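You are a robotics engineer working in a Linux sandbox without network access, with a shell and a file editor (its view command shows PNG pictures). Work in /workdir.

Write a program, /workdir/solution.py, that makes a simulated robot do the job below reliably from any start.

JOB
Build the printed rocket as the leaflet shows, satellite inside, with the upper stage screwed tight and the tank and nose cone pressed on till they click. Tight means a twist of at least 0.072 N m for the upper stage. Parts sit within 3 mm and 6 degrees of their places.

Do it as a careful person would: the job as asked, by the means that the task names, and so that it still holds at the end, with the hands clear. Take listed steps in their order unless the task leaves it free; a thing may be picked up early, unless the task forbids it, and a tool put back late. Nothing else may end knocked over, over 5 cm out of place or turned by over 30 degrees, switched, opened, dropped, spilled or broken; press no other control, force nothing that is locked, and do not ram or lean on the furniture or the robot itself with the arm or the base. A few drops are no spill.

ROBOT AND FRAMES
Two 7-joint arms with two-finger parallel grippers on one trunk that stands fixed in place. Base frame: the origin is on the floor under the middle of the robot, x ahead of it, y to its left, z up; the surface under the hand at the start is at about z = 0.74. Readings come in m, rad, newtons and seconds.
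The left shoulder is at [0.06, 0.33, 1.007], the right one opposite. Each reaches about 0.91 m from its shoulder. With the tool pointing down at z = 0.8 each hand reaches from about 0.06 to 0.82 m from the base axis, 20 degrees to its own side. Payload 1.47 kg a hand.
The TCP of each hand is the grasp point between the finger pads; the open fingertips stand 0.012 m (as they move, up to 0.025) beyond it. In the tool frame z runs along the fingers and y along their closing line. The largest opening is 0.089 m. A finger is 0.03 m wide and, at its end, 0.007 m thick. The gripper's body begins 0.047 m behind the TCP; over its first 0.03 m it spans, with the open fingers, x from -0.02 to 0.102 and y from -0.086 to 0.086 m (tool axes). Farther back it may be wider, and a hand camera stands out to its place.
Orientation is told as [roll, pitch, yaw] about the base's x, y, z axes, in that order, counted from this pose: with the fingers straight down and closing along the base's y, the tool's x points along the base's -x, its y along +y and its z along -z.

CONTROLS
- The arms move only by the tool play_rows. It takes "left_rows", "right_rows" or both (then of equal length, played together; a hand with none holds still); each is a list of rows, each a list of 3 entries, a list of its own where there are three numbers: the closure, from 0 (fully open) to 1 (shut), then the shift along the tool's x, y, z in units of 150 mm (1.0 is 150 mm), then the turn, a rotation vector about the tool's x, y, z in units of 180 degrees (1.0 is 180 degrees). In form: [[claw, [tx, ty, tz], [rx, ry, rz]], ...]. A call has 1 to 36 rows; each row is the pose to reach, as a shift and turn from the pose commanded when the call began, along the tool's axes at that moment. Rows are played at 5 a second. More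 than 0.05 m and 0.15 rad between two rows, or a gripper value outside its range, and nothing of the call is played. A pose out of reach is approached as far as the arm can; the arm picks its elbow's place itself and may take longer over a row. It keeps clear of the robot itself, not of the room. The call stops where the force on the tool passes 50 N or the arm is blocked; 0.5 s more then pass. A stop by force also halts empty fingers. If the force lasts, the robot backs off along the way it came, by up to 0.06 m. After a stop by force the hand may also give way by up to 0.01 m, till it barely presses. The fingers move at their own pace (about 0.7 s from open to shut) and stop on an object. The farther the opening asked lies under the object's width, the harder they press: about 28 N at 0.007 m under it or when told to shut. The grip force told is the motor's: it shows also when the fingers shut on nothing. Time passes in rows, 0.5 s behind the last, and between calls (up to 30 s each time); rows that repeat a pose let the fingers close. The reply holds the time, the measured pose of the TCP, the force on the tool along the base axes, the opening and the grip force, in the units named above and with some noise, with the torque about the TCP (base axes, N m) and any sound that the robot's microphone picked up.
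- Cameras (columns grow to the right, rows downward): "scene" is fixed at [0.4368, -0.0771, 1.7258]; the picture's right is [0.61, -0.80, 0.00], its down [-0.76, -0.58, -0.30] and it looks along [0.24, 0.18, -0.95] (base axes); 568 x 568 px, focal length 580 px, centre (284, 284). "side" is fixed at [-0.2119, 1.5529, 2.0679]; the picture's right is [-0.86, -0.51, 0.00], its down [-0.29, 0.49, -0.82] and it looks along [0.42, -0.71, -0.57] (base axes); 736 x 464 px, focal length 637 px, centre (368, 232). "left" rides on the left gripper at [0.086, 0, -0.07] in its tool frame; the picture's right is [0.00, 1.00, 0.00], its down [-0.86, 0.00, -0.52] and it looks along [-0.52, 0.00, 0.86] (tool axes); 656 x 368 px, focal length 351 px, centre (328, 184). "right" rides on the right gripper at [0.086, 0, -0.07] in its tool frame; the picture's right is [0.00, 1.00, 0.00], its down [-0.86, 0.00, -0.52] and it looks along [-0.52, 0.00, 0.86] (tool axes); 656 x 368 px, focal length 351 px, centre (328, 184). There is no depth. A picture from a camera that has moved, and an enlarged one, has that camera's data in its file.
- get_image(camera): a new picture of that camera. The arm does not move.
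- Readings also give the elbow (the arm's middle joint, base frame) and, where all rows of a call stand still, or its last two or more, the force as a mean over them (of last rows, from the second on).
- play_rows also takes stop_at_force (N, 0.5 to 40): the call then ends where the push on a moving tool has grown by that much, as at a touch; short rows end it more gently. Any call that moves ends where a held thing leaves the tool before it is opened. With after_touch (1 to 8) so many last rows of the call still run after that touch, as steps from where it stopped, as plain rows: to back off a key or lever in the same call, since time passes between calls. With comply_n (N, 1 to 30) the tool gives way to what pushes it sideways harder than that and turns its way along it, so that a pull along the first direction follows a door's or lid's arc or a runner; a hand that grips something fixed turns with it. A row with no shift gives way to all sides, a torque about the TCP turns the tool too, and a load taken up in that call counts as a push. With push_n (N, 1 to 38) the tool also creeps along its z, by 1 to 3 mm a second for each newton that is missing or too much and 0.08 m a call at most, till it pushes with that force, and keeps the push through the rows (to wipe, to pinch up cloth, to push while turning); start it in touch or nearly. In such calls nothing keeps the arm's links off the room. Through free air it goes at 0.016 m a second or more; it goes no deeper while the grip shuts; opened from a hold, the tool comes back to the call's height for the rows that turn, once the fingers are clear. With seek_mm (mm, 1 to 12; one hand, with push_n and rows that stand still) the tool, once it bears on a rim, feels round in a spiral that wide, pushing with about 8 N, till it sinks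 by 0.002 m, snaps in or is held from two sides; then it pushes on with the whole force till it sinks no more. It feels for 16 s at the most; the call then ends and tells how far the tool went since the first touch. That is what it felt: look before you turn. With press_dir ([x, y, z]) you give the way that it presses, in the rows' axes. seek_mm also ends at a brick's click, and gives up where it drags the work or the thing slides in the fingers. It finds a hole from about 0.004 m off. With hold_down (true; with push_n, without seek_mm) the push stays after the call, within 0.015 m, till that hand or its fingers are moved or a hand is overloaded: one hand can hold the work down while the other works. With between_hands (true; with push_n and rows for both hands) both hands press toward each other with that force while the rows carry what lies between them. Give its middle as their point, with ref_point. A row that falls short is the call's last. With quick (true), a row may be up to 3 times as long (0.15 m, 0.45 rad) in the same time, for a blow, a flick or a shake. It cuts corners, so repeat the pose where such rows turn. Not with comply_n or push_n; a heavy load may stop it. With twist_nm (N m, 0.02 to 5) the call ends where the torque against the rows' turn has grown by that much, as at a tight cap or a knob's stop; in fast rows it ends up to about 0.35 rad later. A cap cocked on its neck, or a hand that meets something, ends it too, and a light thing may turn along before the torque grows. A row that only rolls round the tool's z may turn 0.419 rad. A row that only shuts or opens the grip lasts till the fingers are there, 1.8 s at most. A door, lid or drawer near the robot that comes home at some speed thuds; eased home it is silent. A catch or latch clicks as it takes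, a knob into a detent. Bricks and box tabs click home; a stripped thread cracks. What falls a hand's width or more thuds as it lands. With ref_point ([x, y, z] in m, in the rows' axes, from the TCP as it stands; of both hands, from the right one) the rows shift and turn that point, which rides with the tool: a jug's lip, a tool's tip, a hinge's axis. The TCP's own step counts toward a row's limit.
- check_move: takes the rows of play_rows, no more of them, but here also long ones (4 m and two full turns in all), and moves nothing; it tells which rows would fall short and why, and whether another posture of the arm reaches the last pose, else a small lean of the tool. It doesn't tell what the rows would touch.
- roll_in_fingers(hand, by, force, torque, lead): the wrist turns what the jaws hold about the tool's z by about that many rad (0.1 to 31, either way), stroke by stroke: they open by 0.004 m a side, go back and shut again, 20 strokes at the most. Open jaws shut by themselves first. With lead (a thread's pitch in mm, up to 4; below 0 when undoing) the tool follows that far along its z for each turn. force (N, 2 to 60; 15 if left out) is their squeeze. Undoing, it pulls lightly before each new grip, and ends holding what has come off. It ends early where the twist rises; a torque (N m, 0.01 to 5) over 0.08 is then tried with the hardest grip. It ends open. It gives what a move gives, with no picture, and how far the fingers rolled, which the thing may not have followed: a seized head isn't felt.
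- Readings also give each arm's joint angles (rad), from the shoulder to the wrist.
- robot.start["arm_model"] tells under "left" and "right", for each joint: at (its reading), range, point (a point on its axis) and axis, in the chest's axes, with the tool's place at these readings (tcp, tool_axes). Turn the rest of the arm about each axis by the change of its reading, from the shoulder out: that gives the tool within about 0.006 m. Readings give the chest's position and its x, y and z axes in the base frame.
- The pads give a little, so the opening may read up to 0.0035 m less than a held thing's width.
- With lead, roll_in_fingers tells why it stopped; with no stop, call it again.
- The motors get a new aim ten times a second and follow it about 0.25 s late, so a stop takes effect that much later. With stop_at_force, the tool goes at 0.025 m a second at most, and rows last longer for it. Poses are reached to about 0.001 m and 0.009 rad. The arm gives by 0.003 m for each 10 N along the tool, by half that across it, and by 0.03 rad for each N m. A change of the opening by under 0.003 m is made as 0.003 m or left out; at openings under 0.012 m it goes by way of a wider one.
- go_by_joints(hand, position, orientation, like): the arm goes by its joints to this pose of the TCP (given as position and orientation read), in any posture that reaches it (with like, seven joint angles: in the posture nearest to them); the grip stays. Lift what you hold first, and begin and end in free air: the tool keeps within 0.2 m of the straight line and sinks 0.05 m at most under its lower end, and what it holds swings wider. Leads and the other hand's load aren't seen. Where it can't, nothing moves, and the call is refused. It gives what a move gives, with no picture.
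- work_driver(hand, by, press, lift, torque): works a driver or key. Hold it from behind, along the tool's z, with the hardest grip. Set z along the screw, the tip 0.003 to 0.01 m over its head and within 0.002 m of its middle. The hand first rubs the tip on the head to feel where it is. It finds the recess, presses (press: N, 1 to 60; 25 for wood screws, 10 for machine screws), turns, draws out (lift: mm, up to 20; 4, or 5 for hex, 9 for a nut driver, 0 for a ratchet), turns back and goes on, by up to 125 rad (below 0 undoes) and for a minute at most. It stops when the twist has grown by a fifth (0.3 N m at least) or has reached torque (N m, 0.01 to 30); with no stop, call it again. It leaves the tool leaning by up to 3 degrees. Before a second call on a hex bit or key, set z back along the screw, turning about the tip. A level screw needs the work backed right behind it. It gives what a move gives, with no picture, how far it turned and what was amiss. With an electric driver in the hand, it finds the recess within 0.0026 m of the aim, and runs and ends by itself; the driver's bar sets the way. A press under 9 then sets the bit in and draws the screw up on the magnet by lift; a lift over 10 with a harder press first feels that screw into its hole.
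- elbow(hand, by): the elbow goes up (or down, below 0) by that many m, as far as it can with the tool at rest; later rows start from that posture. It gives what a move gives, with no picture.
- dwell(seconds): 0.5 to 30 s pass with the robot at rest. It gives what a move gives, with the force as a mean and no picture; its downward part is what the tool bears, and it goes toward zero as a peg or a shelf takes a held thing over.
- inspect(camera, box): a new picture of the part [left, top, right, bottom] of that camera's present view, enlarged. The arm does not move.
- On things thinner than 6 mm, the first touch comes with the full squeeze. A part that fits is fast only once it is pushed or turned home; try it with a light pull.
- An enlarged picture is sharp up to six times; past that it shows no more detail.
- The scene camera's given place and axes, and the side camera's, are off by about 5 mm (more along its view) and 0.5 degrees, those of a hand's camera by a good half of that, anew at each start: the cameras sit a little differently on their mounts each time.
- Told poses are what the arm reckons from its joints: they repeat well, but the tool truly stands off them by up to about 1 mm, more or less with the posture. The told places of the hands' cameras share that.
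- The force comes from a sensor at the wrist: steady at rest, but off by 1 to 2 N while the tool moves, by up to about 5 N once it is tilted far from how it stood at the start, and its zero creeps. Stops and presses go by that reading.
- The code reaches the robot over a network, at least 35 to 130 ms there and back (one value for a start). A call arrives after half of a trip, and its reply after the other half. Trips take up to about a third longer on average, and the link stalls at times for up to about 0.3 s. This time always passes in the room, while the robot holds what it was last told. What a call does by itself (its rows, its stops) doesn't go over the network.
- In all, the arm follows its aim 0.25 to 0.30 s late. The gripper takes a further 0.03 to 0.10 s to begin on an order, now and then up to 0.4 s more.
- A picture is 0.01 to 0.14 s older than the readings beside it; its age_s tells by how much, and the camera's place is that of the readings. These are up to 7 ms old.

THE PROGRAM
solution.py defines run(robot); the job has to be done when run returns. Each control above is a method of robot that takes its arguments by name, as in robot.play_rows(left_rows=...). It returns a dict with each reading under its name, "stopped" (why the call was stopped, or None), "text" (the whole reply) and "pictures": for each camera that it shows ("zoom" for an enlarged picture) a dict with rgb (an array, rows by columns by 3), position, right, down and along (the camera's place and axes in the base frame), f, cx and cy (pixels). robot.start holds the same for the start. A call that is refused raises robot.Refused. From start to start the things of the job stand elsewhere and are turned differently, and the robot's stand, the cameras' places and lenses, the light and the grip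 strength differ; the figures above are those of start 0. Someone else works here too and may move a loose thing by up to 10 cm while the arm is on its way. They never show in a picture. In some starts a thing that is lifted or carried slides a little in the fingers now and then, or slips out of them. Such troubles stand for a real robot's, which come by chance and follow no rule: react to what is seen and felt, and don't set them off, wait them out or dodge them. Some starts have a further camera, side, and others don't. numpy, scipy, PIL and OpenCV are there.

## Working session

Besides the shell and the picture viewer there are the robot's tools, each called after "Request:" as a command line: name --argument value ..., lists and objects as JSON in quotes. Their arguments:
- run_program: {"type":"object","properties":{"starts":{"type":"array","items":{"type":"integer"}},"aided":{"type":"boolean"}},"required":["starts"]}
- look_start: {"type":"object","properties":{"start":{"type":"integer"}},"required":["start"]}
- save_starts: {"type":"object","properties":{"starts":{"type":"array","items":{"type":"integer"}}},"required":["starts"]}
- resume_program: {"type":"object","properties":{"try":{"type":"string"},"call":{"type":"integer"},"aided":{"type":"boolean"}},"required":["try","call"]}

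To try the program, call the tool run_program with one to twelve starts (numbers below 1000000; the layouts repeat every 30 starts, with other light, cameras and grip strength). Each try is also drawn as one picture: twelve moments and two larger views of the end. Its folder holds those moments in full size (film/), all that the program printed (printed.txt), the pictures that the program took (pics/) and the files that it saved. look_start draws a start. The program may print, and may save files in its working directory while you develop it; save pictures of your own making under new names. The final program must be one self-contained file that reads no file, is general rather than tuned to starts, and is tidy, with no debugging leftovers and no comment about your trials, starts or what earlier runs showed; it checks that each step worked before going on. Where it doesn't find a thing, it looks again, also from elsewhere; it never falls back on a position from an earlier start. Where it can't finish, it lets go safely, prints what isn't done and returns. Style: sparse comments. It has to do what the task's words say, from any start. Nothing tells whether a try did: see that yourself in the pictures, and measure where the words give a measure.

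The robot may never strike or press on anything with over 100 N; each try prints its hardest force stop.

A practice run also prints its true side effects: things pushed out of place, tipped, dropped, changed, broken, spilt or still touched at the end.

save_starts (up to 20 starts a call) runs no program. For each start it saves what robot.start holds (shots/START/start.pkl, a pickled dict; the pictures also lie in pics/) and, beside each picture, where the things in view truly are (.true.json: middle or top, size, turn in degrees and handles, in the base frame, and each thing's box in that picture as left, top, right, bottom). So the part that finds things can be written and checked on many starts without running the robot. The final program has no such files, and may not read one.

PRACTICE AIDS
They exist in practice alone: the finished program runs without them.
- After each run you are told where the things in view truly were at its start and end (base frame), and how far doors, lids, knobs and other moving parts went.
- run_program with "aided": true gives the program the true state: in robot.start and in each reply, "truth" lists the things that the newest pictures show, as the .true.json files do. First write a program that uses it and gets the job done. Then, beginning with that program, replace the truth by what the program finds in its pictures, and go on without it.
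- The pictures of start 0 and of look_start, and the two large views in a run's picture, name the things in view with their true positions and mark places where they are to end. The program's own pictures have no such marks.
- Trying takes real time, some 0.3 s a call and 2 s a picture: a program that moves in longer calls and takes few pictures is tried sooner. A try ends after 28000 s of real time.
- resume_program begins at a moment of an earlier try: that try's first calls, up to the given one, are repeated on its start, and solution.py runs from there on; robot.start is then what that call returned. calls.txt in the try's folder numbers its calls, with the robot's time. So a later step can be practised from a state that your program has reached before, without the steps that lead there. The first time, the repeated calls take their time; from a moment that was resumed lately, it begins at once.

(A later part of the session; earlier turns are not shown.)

```bash
cd /workdir; cp -r src src_bak8; cat src/s0_head.py src/s2_parts.py src/s5_plan.py
```

```text
"""Builds the printed rocket: fins, tank, boosters, collar, upper stage, satellite, nose cone.

Parts are found by fitting their edge models to the pictures. The stand is drawn to where
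both hands reach it from above, and a part that lies is set upright by passing it from hand
to hand. Each part is measured in the fingers, felt into its place and checked there.
"""
from collections import namedtuple
from functools import cached_property, lru_cache
from heapq import heappop, heappush
from itertools import chain, islice, product, takewhile

import cv2
import numpy as np
from scipy.optimize import least_squares
from scipy.spatial import ConvexHull, cKDTree
from scipy.spatial.transform import Rotation

MM, DEG = 1e-3, np.pi / 180
EX, EY, EZ = np.eye(3)
TABLE = 0.74
# ---------------------------------------------------------------- the kit

def slotted(*angles):
    """Cross-section of a 48 mm body with T-slots."""
    outline, gap, span = [], np.arcsin(2.35 / 24), 2 * np.pi / len(angles)
    slot = np.array([18.9 - 2.35j, 18.9 - 4.35j, 15 - 4.35j, 15 + 4.35j, 18.9 + 4.35j, 18.9 + 2.35j])
    arc = 24 * np.exp(1j * np.linspace(gap, span - gap, 40 // len(angles)))
    for angle in angles:
        outline.extend(np.r_[slot, arc] * np.exp(1j * angle * DEG))
    return np.c_[np.real(outline), np.imag(outline)]


def rail(back, z0, z1):
    """The head of a T-rail, tapered at its lower end."""
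    head = rectangle(back, back + 3.2, -4, 4)
    return loft((rectangle(back + 0.8, back + 2.4, -2.8, 2.8), z0), (head, z0 + 3), (head, z1))


def rounded(half_x, half_y, radius):
    arc = np.linspace(0, np.pi / 2, 6)
    return [(sx * (half_x - radius) + radius * np.cos(a), sy * (half_y - radius) + radius * np.sin(a))
            for k, (sx, sy) in enumerate([(1, 1), (-1, 1), (-1, -1), (1, -1)]) for a in arc + k * np.pi / 2]


# A way to grip: a point of the part (mm) that lies `depth` behind the fingertips, the width there,
# the tool's spins about the part's z and pitches about the closing line (degrees), the opening to
# ask for (a hard grip would ride up a tapered part), a slant of it all about the part's y, and
# how far from the middle of the pads the point may lie.
Hold = namedtuple('Hold', 'point depth width spins pitches shut slant asides', defaults=(0, 0, (0,)))
ALL_ROUND, FROM_TOP, FROM_SIDE = range(0, 360, 10), (0, -8, 8, -16, 16, -26, 26), range(-70, -190, -11)
ASLANT = (-18, 18, -32, 32)


class Kind:
    """A sort of thing. `period` is the turn about its z after which it looks the same, 0 if round.

    It is mounted by its `holds`, handed over by its `passes` and got out of a corner by its `makeshifts`.
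    """

    def __init__(self, name, mesh, colours, period, rests=(), holds=(), passes=(), makeshifts=()):
        self.name, self.mesh, self.colours, self.period = name, mesh, colours, period
        self.rests = [turn(EY, tilt * DEG) @ turn(EZ, spin * DEG) for tilt, spin in ((0, 0), *rests)]
        self.holds, self.passes, self.makeshifts = holds, passes, makeshifts


STAND = Kind('stand', Mesh(
    lathe([(64.9, 0), (64.9, 11)], n=72, seams=(0,)),
    loft((slotted(45, 135, 225, 315), 27), (slotted(45, 135, 225, 315), 74)),
    loft((rectangle(-10, 10, -6, 6), 74), (rectangle(-10, 10, -6, 6), 84), (rectangle(-8.5, 8.5, -4.5, 4.5), 86))),
    ('black',), np.pi, holds=[Hold((0, 0, 60), 17, 48, (0, 90, 180, 270), FROM_TOP)])
FIN = Kind('fin', Mesh(
    Shell([np.array([(x, y, z) for x, z in [(1.6, 0), (47, 0), (47, 14.5), (19, 41), (9.7, 45), (1.6, 45)]])
           for y in (2, -2)]),
    rail(0, 0, 45)),
    ('red',), 2 * np.pi, rests=[(90, 87), (90, -87), (-90, 0), (136.6, 0)],
    holds=[Hold((28.5, 0, 32), 10, 4, (0,), (0, 8, 16))],
    passes=[*[Hold(point, 2, width, (90, 270), (-90,), slant=slant + half_turn) for half_turn in (0, 180)
              for point, width, slant in [((23.5, 0, 4), 47, 0), ((23.5, 0, 13), 47, 0), ((23.5, 0, -5), 47, 0),
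                                          ((4, 0, 22.5), 45, 90), ((-6, 0, 22.5), 45, 90), ((15, 0, 22.5), 45, 90),
                                          ((14.7, 0, 15.5), 43, -46.6)]],
            Hold((32, 0, 1), 12, 4, (0, 180), (90, -90)), Hold((30, 0, 10), 0, 4, (0, 180), (135, -135, 180)),
            Hold((8, 0, 10), 0, 8, (0, 180), (-90, -113, -137, -160, 90, 113, 137, 160))])
BOOSTER = Kind('booster', Mesh(
    lathe([(10, 0), (10, 10), (10, 16), (10, 68), (7, 76), (2, 82)], n=24, stripes=(1, 2)),
    rail(-19.65, 36, 75), block(-18, -7, -2, 2, 36, 75)),
    ('white',), 2 * np.pi, rests=[(90, 108), (90, -108)],
    holds=[Hold((7, 0, 62), 12, 20, (0,), FROM_TOP)], passes=[Hold((0, 0, 18), 7, 20, ALL_ROUND, FROM_SIDE)],
    makeshifts=[Hold((0, 0, 18), 3, 20, ALL_ROUND, (-90,), asides=(0, 12, 22)),
                Hold((-4.8, 0, 55), 2.5, 29.7, (90, 270), (-90,), asides=(0, -10, 10, -22)),
                Hold((0, 0, 41), 3, 82, (90,), ALL_ROUND, slant=90, asides=(0, -11, 11))])
TANK = Kind('tank', Mesh(
    lathe([(24, 0), (24, 20)], seams=(1,)), loft((slotted(0, 180), 20), (slotted(0, 180), 60), seams=(0,)),
    lathe([(8, 60), (8, 81), (6.3, 83.9)], n=24)),
    ('orange',), np.pi, rests=[(90, 0)],
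    holds=[Hold((0, 0, 44), 14, 48, ALL_ROUND, FROM_TOP)], passes=[Hold((0, 0, 20), 10, 48, ALL_ROUND, FROM_SIDE)])
COLLAR = Kind('collar', Mesh(
    lathe([(8.35, 0), (24, 0), (18.65, 12), (9.2, 12), (8.35, 11.2), (8.35, 0.1)], stripes=(0,))),
    ('black',), 0, rests=[(180, 0)],
    holds=[Hold((0, 0, 2), 1.4, 46, ALL_ROUND, FROM_TOP[:5], shut=40.5)],
    passes=[Hold((0, 0, 0), 6, 47, ALL_ROUND, (-180,))],
    makeshifts=[Hold((0, 0, 0), 6, 47, ALL_ROUND, (46, -46, 75, -75, 105, -105, 135, -135))])
UPPER = Kind('upper stage', Mesh(
    lathe([(19, 0), (19, 18), (19, 24.4), (19, 32), (15.4, 32), (15.4, 39.2), (14.6, 40), (9.2, 40), (8.35, 39.2),
           (8.35, 32)], stripes=(1, 2))),
    ('white', 'blue'), 0, rests=[(90, 0), (180, 0)],
    holds=[Hold((0, 0, 24), 10, 38, ALL_ROUND, (0,))], passes=[Hold((0, 0, 10), 8, 38, ALL_ROUND, FROM_SIDE)],
    makeshifts=[Hold((0, 0, 24), 6, 38, ALL_ROUND, ASLANT, asides=(0, -9, 9))])
SATELLITE = Kind('satellite', Mesh(
    lathe([(7.9, 0), (7.9, 9.1), (7.9, 16.1), (7.9, 18.2), (5, 21.9), (0.3, 24)], n=24, stripes=(1, 2))),
    ('yellow', 'blue'), 0, rests=[(90, 0)],
    holds=[Hold((0, 0, 18), 5, 16, ALL_ROUND, FROM_TOP[:3])], passes=[Hold((0, 0, -7), 6, 16, ALL_ROUND, (-90,))],
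    makeshifts=[Hold((0, 0, 9), 3, 16, ALL_ROUND, (-90,), asides=(0, -14, 14)),
                Hold((0, 0, 12), 4, 24, (90,), ALL_ROUND, slant=90, asides=(0, -12, 12)),
                Hold((0, 0, 16), 3, 16, ALL_ROUND, ASLANT, asides=(0, -9, 9))])
CONE = Kind('nose cone', Mesh(
    lathe([(15.9, 20), (15.9, 0.8), (16.7, 0), (19, 0), (19, 26), (17.3, 35.9), (13.5, 45), (6.8, 54.8), (0.85, 59)])),
    ('red',), 0, rests=[(90, 0), (101, 0), (112, 0)],
    holds=[Hold((0, 0, 20), 9, 38, ALL_ROUND, FROM_TOP)], passes=[Hold((0, 0, 12), 8, 38, ALL_ROUND, FROM_SIDE)])
TRAY = Kind('tray', Mesh(
    loft((rounded(117.5, 107.5, 9), 0), (rounded(117.5, 107.5, 9), 14), seams=(0,))),
    ('grey',), np.pi)
SECTION_TRAY = Mesh(loft(*[(rounded(119.5 - wall, 109.5 - wall, 11 - wall), z)
                           for wall, z in ((0, 0), (0, 14), (3, 14), (3, 4))], seams=(0, 3)))
FIN_TRAY = Mesh(*SECTION_TRAY.shells,
                *[block(x, x + 3.2, y - 10, y + 10, 4, 12.5) for x in (-67.5, -59.7, 16.5, 24.3) for y in (-59, 31)],
                *[lathe([(13.5, 4), (13.5, 12), (10.5, 12), (10.5, 4.1)], 24, 80, y) for y in (-45, 45)])
KIT = {FIN: 4, TANK: 1, BOOSTER: 2, COLLAR: 1, UPPER: 1, SATELLITE: 1, CONE: 1}
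TRAY_FLOOR = 4 * MM


class Thing:
    def __init__(self, kind, T, quality=0.0, mesh=None):
        self.kind, self.mesh, self.T, self.quality = kind, mesh or kind.mesh, T, quality
        self.examined = False

    @property
    def middle(self):
        return apply(self.T, self.mesh.middle)

    @property
    def tilt(self):
        return angle_between(self.T[:3, 2], EZ)


# One step of the leaflet: the part, its places on the stand, and the heights above its place (mm)
# at which it is clear of everything, at which it enters, and at which it rests until it is fastened.
Step = namedtuple('Step', 'kind seats clear entry rest')


def seats(angles, radius, height):
    return [turn(EZ, a * DEG) @ shift(radius * MM, 0, height * MM) for a in angles]


STEPS = [
    *[Step(FIN, seats([a], 15.35, 28), 46, 46, 0) for a in (45, 135, 225, 315)],
    Step(TANK, seats((0, 180), 0, 74), 12, 12, 0.7),
    *[Step(BOOSTER, seats([a], 35, 58), 40, 40, 0) for a in (0, 180)],
    Step(COLLAR, seats(ALL_ROUND, 0, 134), 24, 24, 0),
    Step(UPPER, seats(ALL_ROUND, 0, 146), 12, 12, 6),
    Step(SATELLITE, seats(ALL_ROUND, 0, 178), 8, 8, 0),
    Step(CONE, seats(ALL_ROUND, 0, 178), 24, 8, 0.5)]


def hover_over(step):
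    """Where a part waits before it goes in, seen from its seat."""
    return shift(x=6 * MM * (step.kind in (FIN, BOOSTER)), z=(step.clear + 10) * MM)
# ---------------------------------------------------------------- planning

WALL = -0.61


def floor_level(things, points):
    """The height of the table, tray floor or stand's foot under points."""
    level = np.full(np.shape(points)[:-1], TABLE)
    for thing in things:
        if thing.kind in (TRAY, STAND):
            local = np.abs(apply(inv(thing.T), points)[..., :2])
            on = (local < (0.12, 0.11)).all(axis=-1) if thing.kind is TRAY else norm(local) < 0.065
            level = np.where(on, TABLE + (TRAY_FLOOR if thing.kind is TRAY else 11 * MM), level)
    return level


class Space:
    """What a hand has to keep clear of: things, the floor, the leaflet leaning back behind the trays, the wall."""

    def __init__(self, things, back, extra=(), slack=0.0):
        self.things, self.back, self.extra, self.slack = things, back, extra, slack
        self.points = np.concatenate([[(9, 9, 9)], *[apply(t.T, t.mesh.points) for t in things], *extra])
        self.tree = cKDTree(self.points)

    def above_floor(self, points):
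        return (points[:, 2] - floor_level(self.things, points)).min()

    def inside(self, points):
        leaflet = (self.back - points[:, 0]) * np.cos(28 * DEG) + (points[:, 2] - TABLE) * np.sin(28 * DEG)
        return min(leaflet.min(), points[:, 1].min() - WALL)

    def box_gap(self, T, boxes):
        local = apply(inv(T), self.points[norm(self.points - apply(T, (0, 0, -0.06))) < 0.16])[:, None]
        outside = np.maximum(np.maximum(boxes[..., 0] - local, local - boxes[..., 1]), 0)
        return np.sqrt((outside ** 2).sum(axis=2).min(initial=1.0)) - self.slack

    def hand_gaps(self, T, width):
        """The hand's distance from the nearest obstacle and from the floor."""
        boxes = np.reshape(gripper(round(width / MM)), (-1, 3, 2)) * MM
        corners = apply(T, boxes[:, range(3), list(product((0, 1), repeat=3))].reshape(-1, 3))
        return min(self.box_gap(T, boxes), self.inside(corners)), self.above_floor(corners)

    def jaw_gap(self, T, width):
        """The distance from what the pads sweep as they close to a width, so that they catch nothing else."""
        sweeps = np.array([(-3, 4), (-4, 3)]) * MM + [[width / 2], [-width / 2]]
        return self.box_gap(T, np.array([[(-0.016, 0.016), sweep, (-0.04, fingertip(width))] for sweep in sweeps]))

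    def load_gap(self, mesh, T):
        points = apply(T, mesh.points[::3])
        return min(self.tree.query(points, distance_upper_bound=0.05)[0].min(),
                   self.above_floor(points), self.inside(points))

    def gap(self, arm, q, width):
        """The least clearance of arm, hand and load in a posture."""
        T, joints, _ = arm.chain.forward(q)
        limb = np.r_[np.linspace(joints[3], joints[5], 8), np.linspace(joints[5], joints[6], 4)]
        gaps = [self.tree.query(limb)[0].min(), self.above_floor(limb), self.inside(limb)]
        gaps = [min(gaps) - 0.065, *self.hand_gaps(T, width)]
        return min(gaps + [self.load_gap(arm.load.mesh, T @ inv(arm.grasp))] if arm.load else gaps)


def raised(chain, q, z):
    """The posture with the tool lifted to a height, drawn in toward the shoulder where it has to be."""
    T = chain.forward(q)[0]
    if T[2, 3] > z - 5 * MM:
        return q
    inward = unit((chain.shoulder - T[:3, 3]) * (1, 1, 0))
    for draw in np.arange(0, 0.15, 0.02):
        lifted = chain.solve(pose(inward * draw + EZ * (z - T[2, 3])) @ T, q)
        if lifted is not None and np.abs(lifted - q).max() < 1.5:
            return lifted
    return q


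def route(arm, goal, space, margin=12 * MM):
    """Postures that lead to a goal posture over the lowest clear path, or None."""
    start, width = arm.joints, arm.width
    ends = [(arm.chain.forward(q)[0][:3, 3], space.gap(arm, q, width)) for q in (start, goal)]

    def clear(q):
        here = arm.chain.forward(q)[0][:3, 3]
        needed = min(margin, *[gap - 0.3 * abs(gap) + 0.1 * norm((here - place)[:2]) for place, gap in ends])
        return space.gap(arm, q, width) >= needed

    def between(a, b):
        return np.linspace(a, b, int(norm((b - a)[:6]) * 30 + abs(b - a)[6] * 7) + 3)[1:-1]

    low = min(place[2] for place, _ in ends)
    for lift in (0, 0.02, 0.04, 0.06, 0.09, 0.12, 0.16, 0.2, 0.25):
        path = [start, raised(arm.chain, start, low + lift), raised(arm.chain, goal, low + lift), goal]
        legs = [(a, b) for a, b in zip(path, path[1:]) if a is not b]
        if all(clear(q) for a, b in legs for q in between(a, b)):
            return [b for _, b in legs]
    return None


Grasp = namedtuple('Grasp', 'cost G hold opening')


@lru_cache(None)
def grasp_poses(*holds):
    return [(hold, pose(np.array(hold.point) * MM) @ turn(EY, hold.slant * DEG) @ turn(EZ, spin * DEG) @ DOWN
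             @ turn(EY, pitch * DEG) @ shift(aside * MM, 0, hold.depth * MM - fingertip(hold.width * MM)))
            for hold in holds for spin, pitch, aside in product(hold.spins, hold.pitches, hold.asides)]


def drag_poses(thing, astride):
    """Ways to set the fingertips on top of a low thing: shut, or astride a round one, which then cannot roll."""
    flat, width = thing.kind in (FIN, COLLAR), 0.7 * thing.kind.holds[0].width * astride
    if astride if flat else abs(thing.T[2, 2]) > 0.5:
        return
    top = apply(thing.T, thing.mesh.middle * (flat, flat, 1))
    top[2] = apply(thing.T, thing.mesh.vertices)[:, 2].max() - 0.2 * width * MM
    for spin, pitch in product(range(0, 360, 180 if astride else 30), (0, -17, 17, -34, 34)):
        T = pose(top) @ turn(EZ, bearing(thing.T[:3, 2]) + spin * DEG) @ DOWN @ turn(EY, pitch * DEG)
        T = T @ shift(14 * MM * np.sign(pitch), 0, -fingertip(width * MM))
        yield Hold(None, 0, width, (), ()), inv(thing.T) @ T


def grasps(arm, thing, poses, space, down=-EZ):
    """Grasps of a thing that have room for the hand and point about `down`, the most convenient first."""
    options = []
    for hold, G in poses:
        T = thing.T @ G
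        tilt = angle_between(T[:3, 2], down)
        for spare in (14 * MM, 7 * MM) if tilt < 36 * DEG and space.jaw_gap(T, hold.width * MM) > 1.2 * MM else ():
            opening = min(hold.width * MM + spare, OPEN)
            gap, height = space.hand_gaps(T, opening)
            if gap > 1.2 * MM and height > -1.5 * MM:
                gap = min(gap, *[space.hand_gaps(T @ shift(z=-back), opening)[0] for back in (0.02, 0.045)])
                outward = unit((T[:3, 3] - arm.chain.shoulder)[:2])
                cost = (tilt / (12 * DEG) + 8 * MM / (gap + 0.1 * MM) + 4 * MM / spare
                        + 0.4 * apart(T, arm.T)[1] + 2 * ramp(-T[:2, 0] @ outward, 0.7, 1))
                if gap > 1.2 * MM:
                    options.append(Grasp(cost, G, hold, opening))
    return sorted(options, key=lambda grasp: grasp.cost)


def choose_grasp(arm, thing, poses, space, usable, down=-EZ):
    """A grasp that is usable for what follows, and the posture from which the hand comes in; or None."""
    whole, alone = Space([*space.things, thing], space.back, space.extra), Space([thing], 9)
    for grasp in grasps(arm, thing, poses, space, down)[:60]:
        T = thing.T @ grasp.G
        hovers = (T @ shift(z=-back) for back in np.arange(0.04, 0.11, 0.01))
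        hover = next((H for H in hovers
                      if min(*whole.hand_gaps(H, grasp.opening), alone.hand_gaps(H, 0)[0]) > 12 * MM), None)
        q = None if hover is None else arm.chain.reaches(hover, T, shift(z=0.025) @ T)
        if q is not None and whole.gap(arm, q, grasp.opening) > 8 * MM and usable(arm, grasp.G, grasp.hold.width * MM):
            return grasp, q
    return None


def slides(arms, thing, space, cell=5 * MM):
    """Ways (lists of shifts) for a thing to slide to where the fingers have room round it, the easiest first."""
    corners = apply(thing.T, thing.mesh.vertices)
    low, high, z = corners[:, 2].min(), corners[:, 2].max(), space.points[:, 2]
    near = (z > low + 2 * MM) & (z < max(high, low + 15 * MM)) & (norm(space.points - thing.middle) < 0.18)
    sides = ConvexHull(corners[:, :2]).equations
    outside = space.points[near, :2] @ sides[:, :2].T + sides[:, 2]
    up = max((rest[2, :3] for rest in thing.kind.rests), key=lambda up: up @ thing.T[2, :3])
    settled = swing(thing.T[:3, :3] @ up, EZ) @ thing.T
    ways_to_grip = grasp_poses(*thing.kind.holds, *thing.kind.passes, *thing.kind.makeshifts)

    @lru_cache(None)
    def gap(i, j):
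        return (outside - sides[:, :2] @ (i, j) * cell).max(axis=1).min(initial=1)

    def touching(i, j):
        """The normals of the sides that all but touch something, on which they may snag."""
        distances = outside - sides[:, :2] @ (i, j) * cell
        return sides[(distances[distances.max(axis=1) < 3 * MM] > -2 * MM).any(axis=0), :2]

    def roomy(point):
        moved = Thing(thing.kind, set_on(np.r_[point[:2], floor_level(space.things, point)], thing.mesh, settled))
        tools = [(moved.T @ grasp.G, grasp.opening) for grasp in grasps(arms[0], moved, ways_to_grip, space)[:8]]
        return any(T[2, 2] < -0.95 and space.hand_gaps(T, opening)[0] > 4 * MM
                   and any(arm.chain.reaches(T) is not None for arm in arms) for T, opening in tools)

    queue, reached = [(0, [(0, 0)])], set()
    while queue:
        cost, way = heappop(queue)
        i, j = way[-1]
        if (i, j) in reached:
            continue
        reached.add((i, j))
        if len(way) > 2 and (i + j) % 2 == 0 and gap(i, j) > 2 * MM and roomy(thing.middle + (i * cell, j * cell, 0)):
            yield [shift(i * cell, j * cell) for i, j in way[1:]]
        normals = touching(i, j)
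        for step in product((-1, 0, 1), repeat=2) if len(way) < 12 else ():
            there = i + step[0], j + step[1]
            if gap(*there) > min(gap(i, j), 1.5 * MM) - 0.5 * MM:
                toll = 2 * (gap(*there) < 3 * MM) + 5 * (normals @ step > 0.25).any()
                heappush(queue, (cost + norm(step) + toll, way + [there]))
```

```bash
cd /workdir; cat src/s7_hands.py
```

```text
# ---------------------------------------------------------------- taking hold

class Hands(Workplace):
    """Picks, passes and carries. `usable(arm, G, width)` tells whether a grasp will do for what follows."""

    def room_for(self, thing):
        """The space round a thing; after a miss the fingers keep farther from its neighbours."""
        others = [t for t in self.trays + self.things if t is not thing]
        return Space(others, self.back, slack=self.misses % 3 * 2.5 * MM)

    def plan_drag(self, arm, T, width, ways, space):
        """The first of a thing's ways with room for the tool set on it at T, cut short so as not to tow a tray far."""
        for whole in ways:
            way = list(takewhile(lambda step: norm(self.towed + step[:3, 3]) < 0.04, whole))
            if (len(way) > 1 and all(space.hand_gaps(step @ T, width)[0] > 1.2 * MM for step in way)
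                    and arm.chain.reaches(T, way[-1] @ T) is not None):
                return way
        return None

    def plan_pick(self, arm, thing, usable):
        """The arm, grasp and hovering posture for a thing; or None. Failing a good grasp, any will do, or a drag."""
        kind, space = thing.kind, self.room_for(thing)
        ways = lru_cache(None)(lambda: list(islice(slides(self.arms, thing, space), 12)))

        def passable(giver, G, width):
            return self.plan_pass(giver, kind, G, width, usable, slack=1 * MM) is not None

        def movable(arm, G, width):
            return self.plan_drag(arm, thing.T @ G, width, ways(), space) is not None

        for poses, test in ((grasp_poses(*kind.holds), usable), (grasp_poses(*kind.passes), passable),
                            (grasp_poses(*kind.holds, *kind.passes, *kind.makeshifts), lambda *grasp: True),
                            *[(list(drag_poses(thing, astride)), movable) for astride in (True, False)]):
            for hand in (arm, self.other(arm)):
                if choice := choose_grasp(hand, thing, poses, space, test):
                    return hand, *choice
        return None

    def pick(self, thing, usable):
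        """Grips a resting thing, after drawing it out of any corner; returns the arm."""
        arm, looked = self.nearer_arm(thing.middle), False
        for _ in range(12):
            plan = self.plan_pick(arm, thing, usable)
            if plan is None and (thing.examined or thing.kind is STAND):
                break
            if plan is None:
                self.examine(thing)
                continue
            arm, grasp, q = plan
            distance, angle = apart(arm.chain.forward(q)[0], arm.T)
            if not looked or distance > 11 * MM or angle > 15 * DEG:
                self.park(self.other(arm))
                arm.set_width(grasp.opening)
                self.travel(arm, q)
                looked = self.look_closely(arm, thing)
            elif grasp.hold.point is None:
                self.drag(arm, thing, grasp)
                looked = False
            else:
                self.lose(thing)
                self.grip(arm, thing, grasp)
                return arm
        thing.examined = False
        raise Setback(f'found no way to take the {thing.kind.name}')

    def look_closely(self, arm, thing):
        """Measures a thing from the hovering pose; tells whether that did, or the hand went to look from elsewhere."""
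        view, others = arm.look(), self.around(thing)
        if thing.examined:
            thing.T = fit(view, thing.mesh, thing.T, (1.5, 1.5, 0.7, 1, 1, 1), others=others)
            sure = agreement(view, thing.mesh, thing.T, others).mean() > 0.4
        else:
            sure = self.refind(view, thing, 30 * MM, 0.7 if arm.calibrated else 4.0)
            sure &= thing.kind is STAND or thing.quality > (0.55 if thing.tilt < 0.1 or thing.kind is not FIN else 0.68)
        if sure:
            self.look_round(view, thing)
        elif thing.kind is STAND:
            self.lose(thing)
            raise Setback('the stand is no longer where it was')
        else:
            self.examine(thing)
        return sure

    def come_in(self, arm, target, force):
        """Moves along the fingers from the hovering pose, feeling for anything in the way; returns that pose."""
        hover = target @ shift(z=apply(inv(target), arm.T[:3, 3])[2])
        if apart(hover, arm.T)[0] > 2 * MM or apart(hover, arm.T)[1] > 2 * DEG:
            arm.glide(hover)
        arm.glide(target, step=force * MM, stop_at_force=force)
        return hover

    def drag(self, arm, thing, grasp):
        start, width, space = thing.T @ grasp.G, grasp.hold.width * MM, self.room_for(thing)
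        way = self.plan_drag(arm, start, width, slides(self.arms, thing, space), space)
        arm.set_width(width)
        self.come_in(arm, start @ shift(z=10 * MM), 3)
        arm.follow(np.repeat(way, 2, axis=0) @ arm.aim, push_n=5, press_dir=list(-arm.T[2, :3]))
        arm.glide(arm.T @ shift(z=-0.06))
        thing.T, thing.examined, view = way[-1] @ thing.T, False, arm.look()
        self.follow_trays(view, thing, way[::-2])
        if not self.refind(view, thing, 0.03, turns=swivels(30, 10)):
            self.examine(thing)

    def grip(self, arm, thing, grasp):
        target = thing.T @ grasp.G
        if abs(arm.width - grasp.opening) > 3 * MM:
            arm.set_width(grasp.opening)
        hover = self.come_in(arm, target, 5)
        if apply(inv(target), arm.T[:3, 3])[2] > -3 * MM:
            arm.set_width(grasp.hold.shut * MM)
            if -min(4.5, 0.7 * grasp.hold.width) < arm.width / MM - grasp.hold.width < 1.5:
                off_centre = apply(inv(arm.T) @ thing.T, np.array(grasp.hold.point) * MM)[1]
                arm.load, arm.grip_width, self.misses = thing.kind, arm.width, 0
                arm.grasp = inv(thing.T) @ arm.T @ shift(y=off_centre)
                return
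            arm.set_width(grasp.opening)
        arm.glide(hover)
        self.misses += 1
        raise Setback(f'missed the {thing.kind.name}')

    def lift(self, arm):
        held, space = arm.held, self.space(arm)
        clear = (h for h in np.arange(0.02, 0.09, 0.01) if space.load_gap(held.mesh, shift(z=h) @ held.T) > 12 * MM)
        if arm.rise(next(clear, 0.09), step=5 * MM, stop_at_force=30 if held.kind is STAND else 8)['stopped']:
            self.release(arm)
            raise Setback(f'the {held.kind.name} is stuck')

    def release(self, arm):
        arm.load = None
        if arm.width < arm.grip_width + 8 * MM:
            arm.set_width(arm.grip_width + 12 * MM)
        arm.glide(arm.aim @ shift(z=-0.05))

    def measure_load(self, arm, view):
        """Finds how the load sits in the fingers, where it may have slid, swung or rolled."""
        held, pinch = arm.held, arm.T @ shift(z=fingertip(arm.width) - 5 * MM)
        others = self.around(held)

        def slid(xs, zs, pitches):
            return [pinch @ shift(x * MM, 0, z * MM) @ turn(EY, pitch * DEG) @ inv(pinch) @ held.T
                    for x, z, pitch in product(xs, zs, pitches)]

        def better(best, guesses, spread=(5, 0.5, 5, 1, 8, 3), reach=2.5 * MM, penalty=0.05):
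            poses = [fit(view, held.mesh, guess, spread, pinch[:3, :3], others, reach) for guess in guesses]
            return max([best] + [(agreement(view, held.mesh, T, others).mean() - penalty, T) for T in poses],
                       key=lambda pair: pair[0])

        best = better((0, held.T), [held.T], (0.4, 0.4, 0.4, 0.5, 1, 1), 1.5 * MM, 0)
        best = better(best, slid((0, -3, 3), (0, 3.5), (0, -6, 6)))
        if best[0] < 0.6:
            best = better(best, slid((0, -7, 7), (0, 7, 12), (0, -14, 14, -28, 28)))
        if held.kind in (TANK, BOOSTER):
            best = better(best, [best_spin(view, held.kind, T, others) for T in (best[1], held.T)])
        quality, T = best
        if quality < 0.4:
            raise Setback(f'cannot see how the {held.kind.name} sits in the fingers')
        if not held.kind.period:
            T = pose(T[:3, 3]) @ swing(held.T[:3, 2], T[:3, 2]) @ pose(axes=held.T[:3, :3])
        arm.grasp = inv(T) @ arm.T
        return quality

    # ------------------------------------------------------------ from hand to hand

    def plan_pass(self, giver, kind, G, width, usable, slack=0.0):
        """A posture in which a part held with grasp G points its top at the other hand, or None."""
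        taker, side = self.other(giver), giver.chain.side
        room = Space(self.trays + self.things, self.back)
        half = angle_between(G[:3, 2], -EZ) / 2
        tool = max((turn(EX, -side * half) @ turn(EZ, a * DEG) @ DOWN for a in range(0, 360, 30)),
                   key=lambda T: 0.02 * T[0, 0] - side * (T @ inv(G))[1, 2])
        spots = [(0.16, 0, 0.14), (0.16, 0, 0.19), (0.11, 0, 0.26), (0, 0, 0.33)]
        for spot, lean in product(spots, (20, 0)):
            T = pose(self.site + spot) @ turn(EY, -lean * DEG) @ tool
            thing, q = Thing(kind, T @ inv(G)), giver.chain.reaches(T, T @ shift(z=-0.05))
            if q is None or min(room.gap(giver, q, width), room.load_gap(kind.mesh, thing.T)) < 0.025:
                continue
            space = Space(room.things, self.back, [apply(T, gripper_points(round(width / MM)))], slack)
            if choose_grasp(taker, thing, grasp_poses(*kind.holds), space, usable, -thing.T[:3, 2]):
                return q
        return None

    def start_over(self, arm):
        kind = arm.load
        self.put_aside(arm)
        raise Setback(f'the {kind.name} has to be taken anew')

    def pass_over(self, giver, usable):
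        """Lets the other hand take the load by its top; returns that arm."""
        taker, kind = self.other(giver), giver.load
        self.measure_load(giver, giver.look(giver.held.middle, 0.05))
        q = self.plan_pass(giver, kind, giver.grasp, giver.grip_width, usable)
        if q is None:
            self.start_over(giver)
        self.travel(giver, q)
        self.measure_load(giver, giver.look(giver.held.middle, 0.05))
        thing, holds = giver.held, grasp_poses(*kind.holds)
        for looks in range(4):
            choice = choose_grasp(taker, thing, holds, self.space(taker, thing), usable, -thing.T[:3, 2])
            if choice is None:
                self.park(taker)
                self.start_over(giver)
            grasp, q = choice
            distance, angle = apart(taker.chain.forward(q)[0], taker.T)
            if looks and distance < 15 * MM and angle < 15 * DEG:
                break
            taker.set_width(grasp.opening)
            self.travel(taker, q)
            view, fingers = taker.look(), [(finger_mesh(round(giver.width / MM)), giver.T)]
            thing.T = fit(view, kind.mesh, thing.T, (2, 2, 2, 2, 2, 4), others=fingers)
            if kind is TANK:
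                spun = best_spin(view, kind, thing.T, fingers)
                thing.T = fit(view, kind.mesh, spun, (1, 1, 1, 1, 1, 4), others=fingers)
            giver.grasp = inv(thing.T) @ giver.T
        self.grip(taker, thing, grasp)
        self.release(giver)
        self.park(giver)
        return taker

    # ------------------------------------------------------------ carrying

    def reachable_places(self, arm, G, width, places, hover, space):
        """Those places where the hand has room, each with its cost and the posture that hovers over it."""
        for place in places:
            T = place @ G
            gap, height = space.hand_gaps(T, width + 12 * MM)
            q = arm.chain.reaches(place @ hover @ G, T) if gap > 1 * MM and height > -1.5 * MM else None
            if q is not None:
                cost = np.abs(q - arm.joints).max() + 3 * abs(q[2]) + 3 * ramp(abs(q[6]), 2.2, 3) + 20 * MM / gap
                yield cost, place, q

    def carry(self, arm, places, hover):
        """Lets the load hover over the most convenient of several places; returns that place."""
        self.park(self.other(arm))
        options = list(self.reachable_places(arm, arm.grasp, arm.grip_width, places, hover, self.space(arm)))
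        if not options:
            raise Setback(f'cannot reach a place for the {arm.load.name}')
        _, place, q = min(options, key=lambda option: option[0])
        self.travel(arm, q)
        return place

    def set_down(self, arm, points, yaws=range(0, 360, 30)):
        """Sets the load down on the first free one of several points.

        It is set upright if it is held so, else as it hangs; a fin that hangs on edge is leaned, to lie down.
        """
        kind, space = arm.load, self.space(arm)
        lean = turn(EX, 30 * DEG * (arm.grip_width < 0.01))
        rest = np.eye(4) if arm.grasp[2, 2] < -0.7 else lean @ DOWN @ inv(arm.grasp)
        free = [p for p in points if space.tree.query(p + EZ * 0.015)[0] > kind.mesh.radius + 0.015]
        places = [set_on(p, kind.mesh, turn(EZ, yaw * DEG) @ rest) for p in free[:1] for yaw in yaws]
        places = [shift(z=max(0, -space.hand_gaps(T @ arm.grasp, arm.grip_width)[1])) @ T for T in places]
        place = self.carry(arm, places, pose(0.02 * rest[2, :3]))
        arm.glide(shift(z=-8 * MM) @ place @ arm.grasp, step=2 * MM, stop_at_force=8 if kind is STAND else 3)
        thing = arm.held
        self.release(arm)
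        return thing

    def put_aside(self, arm):
        points = [self.site + (x, arm.chain.side * y, 0) for y, x in product((0.2, 0.28, 0.36), (0, -0.06))]
        thing = self.set_down(arm, points)
        if thing.kind is STAND:
            self.rocket = thing
        else:
            self.loose.append(thing)
```

```bash
cd /workdir; cat src/s8_job.py src/s9_run.py
```

```text
# ---------------------------------------------------------------- the job

TIGHT = 0.072
TRIES = 12


class Job(Hands):
    def __init__(self, robot):
        super().__init__(robot)
        self.seat, self.fastened, self.rocket_moved, self.attempt = None, False, False, 0

    # ------------------------------------------------------------ the stand

    def prepare(self):
        self.survey()
        self.locate_stand()
        if norm(self.rocket.T[:3, 3] - self.site) > 0.05 or self.rocket.tilt > 3 * DEG:
            self.draw_stand_near()
        for arm in sorted(self.arms, key=lambda arm: arm.parked):
            if not arm.calibrated:
                self.calibrate(arm)
        self.park_both()
        seen = Thing(STAND, self.rocket.T)
        if self.refind(self.scene(self.scene(), seen.middle, 0.15), seen, 0.04, level=4):
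            self.correct_scene(self.rocket.middle - seen.middle)

    def correct_scene(self, error):
        """Shifts the scene camera, and all that it has found, by its error as seen on the stand."""
        if norm(error) < 0.04:
            error = error * (1, 1, 0)
            self.scene_offset += error
            self.back += error[0]
            for thing in self.trays + self.loose:
                thing.T = pose(error) @ thing.T

    def locate_stand(self):
        """Measures the stand with a hand's camera, after searching for it if the scene camera saw none."""
        for y, x in product((0, 0.2, -0.2), (0.2, 0)):
            views = self.views_of(self.site + (x, y, 0), 0.35)
            while self.rocket is None and (view := next(views, None)):
                self.rocket = next(iter(detect(view, {STAND: 1}, (0.25, self.back, -0.55, 0.55))), None)
        if self.rocket is None:
            raise Setback('found no stand')
        rough = self.rocket.middle
        if not any(self.refind(view, self.rocket, 0.045, 4) or self.refind(view, self.rocket, 0.045, 4, LEANS)
                   for view in self.views_of(rough, 0.22, 1)):
            self.lose(self.rocket)
            raise Setback('the stand is no longer where it was')
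        self.correct_scene(self.rocket.middle - rough)

    def draw_stand_near(self):
        """Sets the stand where both hands reach it from above, turned so that the wrist can face every slot."""
        arm = self.pick(self.rocket, lambda arm, G, width: True)
        self.lift(arm)
        yaw = bearing(self.site - self.arms[0].chain.shoulder) / DEG
        points = [self.site + (x, y, 0) for x, y in product((0, -0.04), (0, 0.04, -0.04, 0.08, -0.08))]
        self.rocket = self.set_down(arm, points, (yaw - 90, yaw + 90))

    def calibrate(self, arm):
        """Finds where the hand's camera really sits, by looking at the stand from three sides."""
        self.park(self.other(arm))
        views, sightings = [], []
        top = self.rocket.T[:3, 3] + EZ * 0.135
        outward = bearing(top - arm.chain.shoulder) + np.pi
        postures = [next(arm.chain.postures(pose(top) @ turn(EZ, outward + a) @ DOWN)) for a in (-1.75, 0, 1.75)]
        if arm.width < 0.07:
            arm.set_width(OPEN)
        for q in sorted(postures, key=lambda q: -np.sign(arm.joints[6]) * q[6]):
            self.travel(arm, q)
            views.append(arm.look())
            if not self.refind(views[-1], self.rocket, 0.015, level=5):
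                self.lose(self.rocket)
                raise Setback('the stand is no longer where it was')
            sightings.append(self.rocket.T)
        arm.correction, arm.calibrated = mount_error(views, sightings), True
        self.rocket.T = upright(views[-1].T @ arm.correction @ inv(views[-1].T) @ sightings[-1])

    def relocate_rocket(self):
        for arm in self.arms:
            if not arm.parked:
                arm.rise(0.1)
                self.park(arm)
        turns = swivels(44, 4)
        self.refind(self.scene(self.scene(), self.rocket.middle, 0.25), self.rocket, 0.13, 3, turns)
        if not any(self.refind(view, self.rocket, 0.13, 1, turns) for view in self.views_of(self.rocket.middle, 0.32)):
            raise Setback('found no rocket')
        self.rocket_moved = False

    # ------------------------------------------------------------ one part

    def seat_under(self, part, step):
        """The seat in which a part rests already, or None."""
        for seat in step.seats:
            error = np.abs(to_twist(inv(self.rocket.T @ seat) @ part.T))
            if (error[:3] < np.array([3, 3, step.rest + 3]) * MM).all() and norm(error[3:]) < 7 * DEG:
                return seat
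        return None

    def fetch(self, step):
        """Gets the step's part into a hand that can set it in its place; returns the arm."""
        places, space = [self.rocket.T @ seat for seat in step.seats], Space([self.rocket], 9)

        def usable(arm, G, width):
            return G[2, 2] < -0.7 and any(self.reachable_places(arm, G, width, places, hover_over(step), space))

        arm = next((arm for arm in self.arms if arm.load), None)
        if arm is None:
            if step.kind in self.missing():
                self.search(step.kind)
            parts = sorted((t for t in self.loose if t.kind is step.kind),
                           key=lambda t: (not self.on_rocket(t), t.tilt > 0.2, norm(t.middle - self.rocket.middle)))
            if not parts:
                raise Setback(f'found no {step.kind.name}')
            arm = self.pick(parts[self.attempt // 2 % len(parts)], usable)
            if self.seat_under(arm.held, step) is not None:
                return arm
            self.lift(arm)
        return arm if usable(arm, arm.grasp, arm.grip_width) else self.pass_over(arm, usable)

    def measure_rocket(self, view):
        mesh, others = self.rocket.mesh, self.around(self.rocket)
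        T = fit(view, mesh, upright(self.rocket.T), (3, 3, 0.5, 0.15, 0.15, 2), others=others, reach=3 * MM)
        if agreement(view, mesh, T, others).mean() > 0.5:
            self.rocket.T = T
        elif not self.refind(view, self.rocket, 0.015, turns=swivels(12, 4)):
            self.rocket_moved = True
            raise Setback('the rocket is no longer where it was')

    def sight(self, arm, step):
        """Measures the load and the rocket in one picture, so that the camera's errors cancel."""
        mouth = apply(self.rocket.T @ self.seat, (0, 0, step.entry * MM))
        view = arm.look((arm.held.middle + mouth) / 2, 0.05)
        self.measure_load(arm, view)
        self.measure_rocket(view)

    def height(self, arm):
        """How far the load stands above its seat, in mm."""
        return (inv(self.rocket.T @ self.seat) @ arm.held.T)[2, 3] / MM

    def align(self, arm, offset):
        return arm.glide(self.rocket.T @ self.seat @ offset @ arm.grasp, step=3 * MM, stop_at_force=3)

    def feel_down(self, arm, step, force):
        """Lowers the load toward its place; tells whether it came to bear on something."""
        return bool(arm.rise((step.rest - 6 - self.height(arm)) * MM, step=MM, stop_at_force=force)['stopped'])

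    def withdraw(self, arm, step):
        arm.rise((step.clear + 10 - self.height(arm)) * MM, step=4 * MM, stop_at_force=9)

    def insert(self, arm, step):
        """Lowers the load into its place, feeling round for the opening where it bears on the rim."""
        for _ in range(3):
            self.sight(arm, step)
            if apart(arm.held.T, self.rocket.T @ self.seat)[1] > 4 * DEG:
                self.carry(arm, [self.rocket.T @ self.seat], hover_over(step))
                self.sight(arm, step)
            for height in sorted({step.clear, step.entry}, reverse=True):
                self.align(arm, shift(z=(height + 4) * MM))
            bears = self.feel_down(arm, step, 3)
            if self.height(arm) > max(step.entry - 7, step.rest + 2):
                arm.glide(arm.aim, rest=2, push_n=5, seek_mm=3, press_dir=list(-arm.T[2, :3]))
            if step.rest + 2 < self.height(arm) < step.entry - 7:
                bears = self.feel_down(arm, step, 8)
            if bears and abs(self.height(arm) - step.rest) < 4.5:
                return
            self.withdraw(arm, step)
        raise Setback(f'the {step.kind.name} does not go in')

    def press(self, arm, step):
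        """Pushes harder each time until the part clicks, or is fast against a light pull."""
        for force in (14, 21, 28, 35):
            if not arm.clicked:
                arm.rise(-(force * 0.4 + 5) * MM, step=MM, stop_at_force=force)
        if not arm.clicked and not arm.rise(6 * MM, step=0.5 * MM, stop_at_force=4)['stopped']:
            self.withdraw(arm, step)
            raise Setback(f'the {step.kind.name} does not click')

    def screw(self, arm):
        """Rolls the upper stage down its thread until the twist is twice what tight asks for."""
        arm.load = None
        for _ in range(3):
            reply = arm.call('roll_in_fingers', hand=arm.name, by=5 * np.pi, force=15, torque=2 * TIGHT, lead=3)
            arm.aim, arm.claw = arm.T, 1 - arm.width / OPEN
            if 'twist' in (reply['stopped'] or ''):
                return
        self.release(arm)
        raise Setback('the upper stage does not tighten')

    def see_on_seat(self, view, part, step):
        """Brings a part's pose up to date if a picture shows it in its place, or stuck on the way there."""
        self.measure_rocket(view)
        place, others, seen = self.rocket.T @ self.seat, self.around(part), []
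        for height, spread in product(range(0, step.entry + 3, 4), ((0.7, 0.7, 1.5, 1, 1, 2.5), (2, 2, 3, 10, 10, 3))):
            T = fit(view, part.mesh, shift(z=height * MM) @ place, spread, others=others)
            seen.append((agreement(view, part.mesh, T, others).mean() - 0.05 * bool(seen), T))
            if seen[0][0] > 0.65:
                break
        quality, T = max(seen, key=lambda pair: pair[0])
        if quality > 0.45:
            part.T, part.quality = T, quality
        return quality > 0.45

    def in_place(self, step, arm=None):
        """Looks whether the part sits in its place, from other sides too if it does not seem to."""
        part = Thing(step.kind, self.rocket.T @ self.seat)
        self.loose.append(part)
        try:
            for view in chain([arm.look(part.middle, 0.06)] if arm else [], self.views_of(part.middle, 0.2)):
                if self.see_on_seat(view, part, step) and (self.fastened or not step.rest):
                    error = inv(self.rocket.T @ self.seat) @ part.T
                    distance = norm(apply(error, part.mesh.middle) - part.mesh.middle)
                    if distance < 2.5 * MM and error[2, 2] > np.cos(5 * DEG):
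                        part.quality = 0
                        return True
            return False
        finally:
            if not part.quality:
                self.lose(part)

    def mount(self, step):
        if self.rocket_moved:
            self.relocate_rocket()
        if not (self.seat is not None and step.kind in self.missing() and self.in_place(step)):
            arm = self.fetch(step)
            self.seat, self.fastened, arm.clicked = self.seat_under(arm.held, step), False, False
            if self.seat is None:
                place = self.carry(arm, [self.rocket.T @ seat for seat in step.seats], hover_over(step))
                self.seat = inv(self.rocket.T) @ place
                self.insert(arm, step)
            if step.kind is UPPER:
                self.screw(arm)
            elif step.rest:
                self.press(arm, step)
            self.fastened = True
            self.release(arm)
            if not self.in_place(step, arm):
                raise Setback(f'the {step.kind.name} does not sit in its place')
        self.mounted.append((step.kind, self.seat))
        self.rocket.mesh, self.seat = self.rocket.mesh.joined(step.kind.mesh, self.seat), None

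    # ------------------------------------------------------------ the whole

    def recover(self, put_down):
        """Backs the hands away from whatever they are close to."""
        self.stale = True
        for arm in self.arms:
            arm.load = arm.load if arm.holding else None
            if not arm.parked and self.space(arm).gap(arm, arm.joints, arm.width) < 5 * MM:
                arm.glide(arm.T @ shift(z=-0.04), step=5 * MM, stop_at_force=9)
        for arm in self.arms:
            if arm.load and (put_down or arm.load is STAND):
                self.put_aside(arm)

    def persist(self, task, *arguments):
        """Tries a task until it works; a part that fails twice running is put down and taken anew.

        A fit that breaks down on a poor picture counts as a setback, too.
        """
        for attempt in range(TRIES):
            self.attempt = attempt
            try:
                if attempt:
                    self.recover(put_down=attempt % 3 == 2)
                task(*arguments)
                return True
            except (Setback, ValueError, cv2.error) as setback:
                print(f'Setback: {setback}.')
        return False

    def leave(self):
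        self.recover(put_down=True)
        self.park_both()
def run(robot):
    job = Job(robot)
    if job.persist(job.prepare):
        all(job.persist(job.mount, step) for step in STEPS)
    job.persist(job.leave)
    left = [step.kind.name for step in STEPS[len(job.mounted):]]
    print(f'Not done: {", ".join(left)}.' if left else 'The rocket is built.')
```

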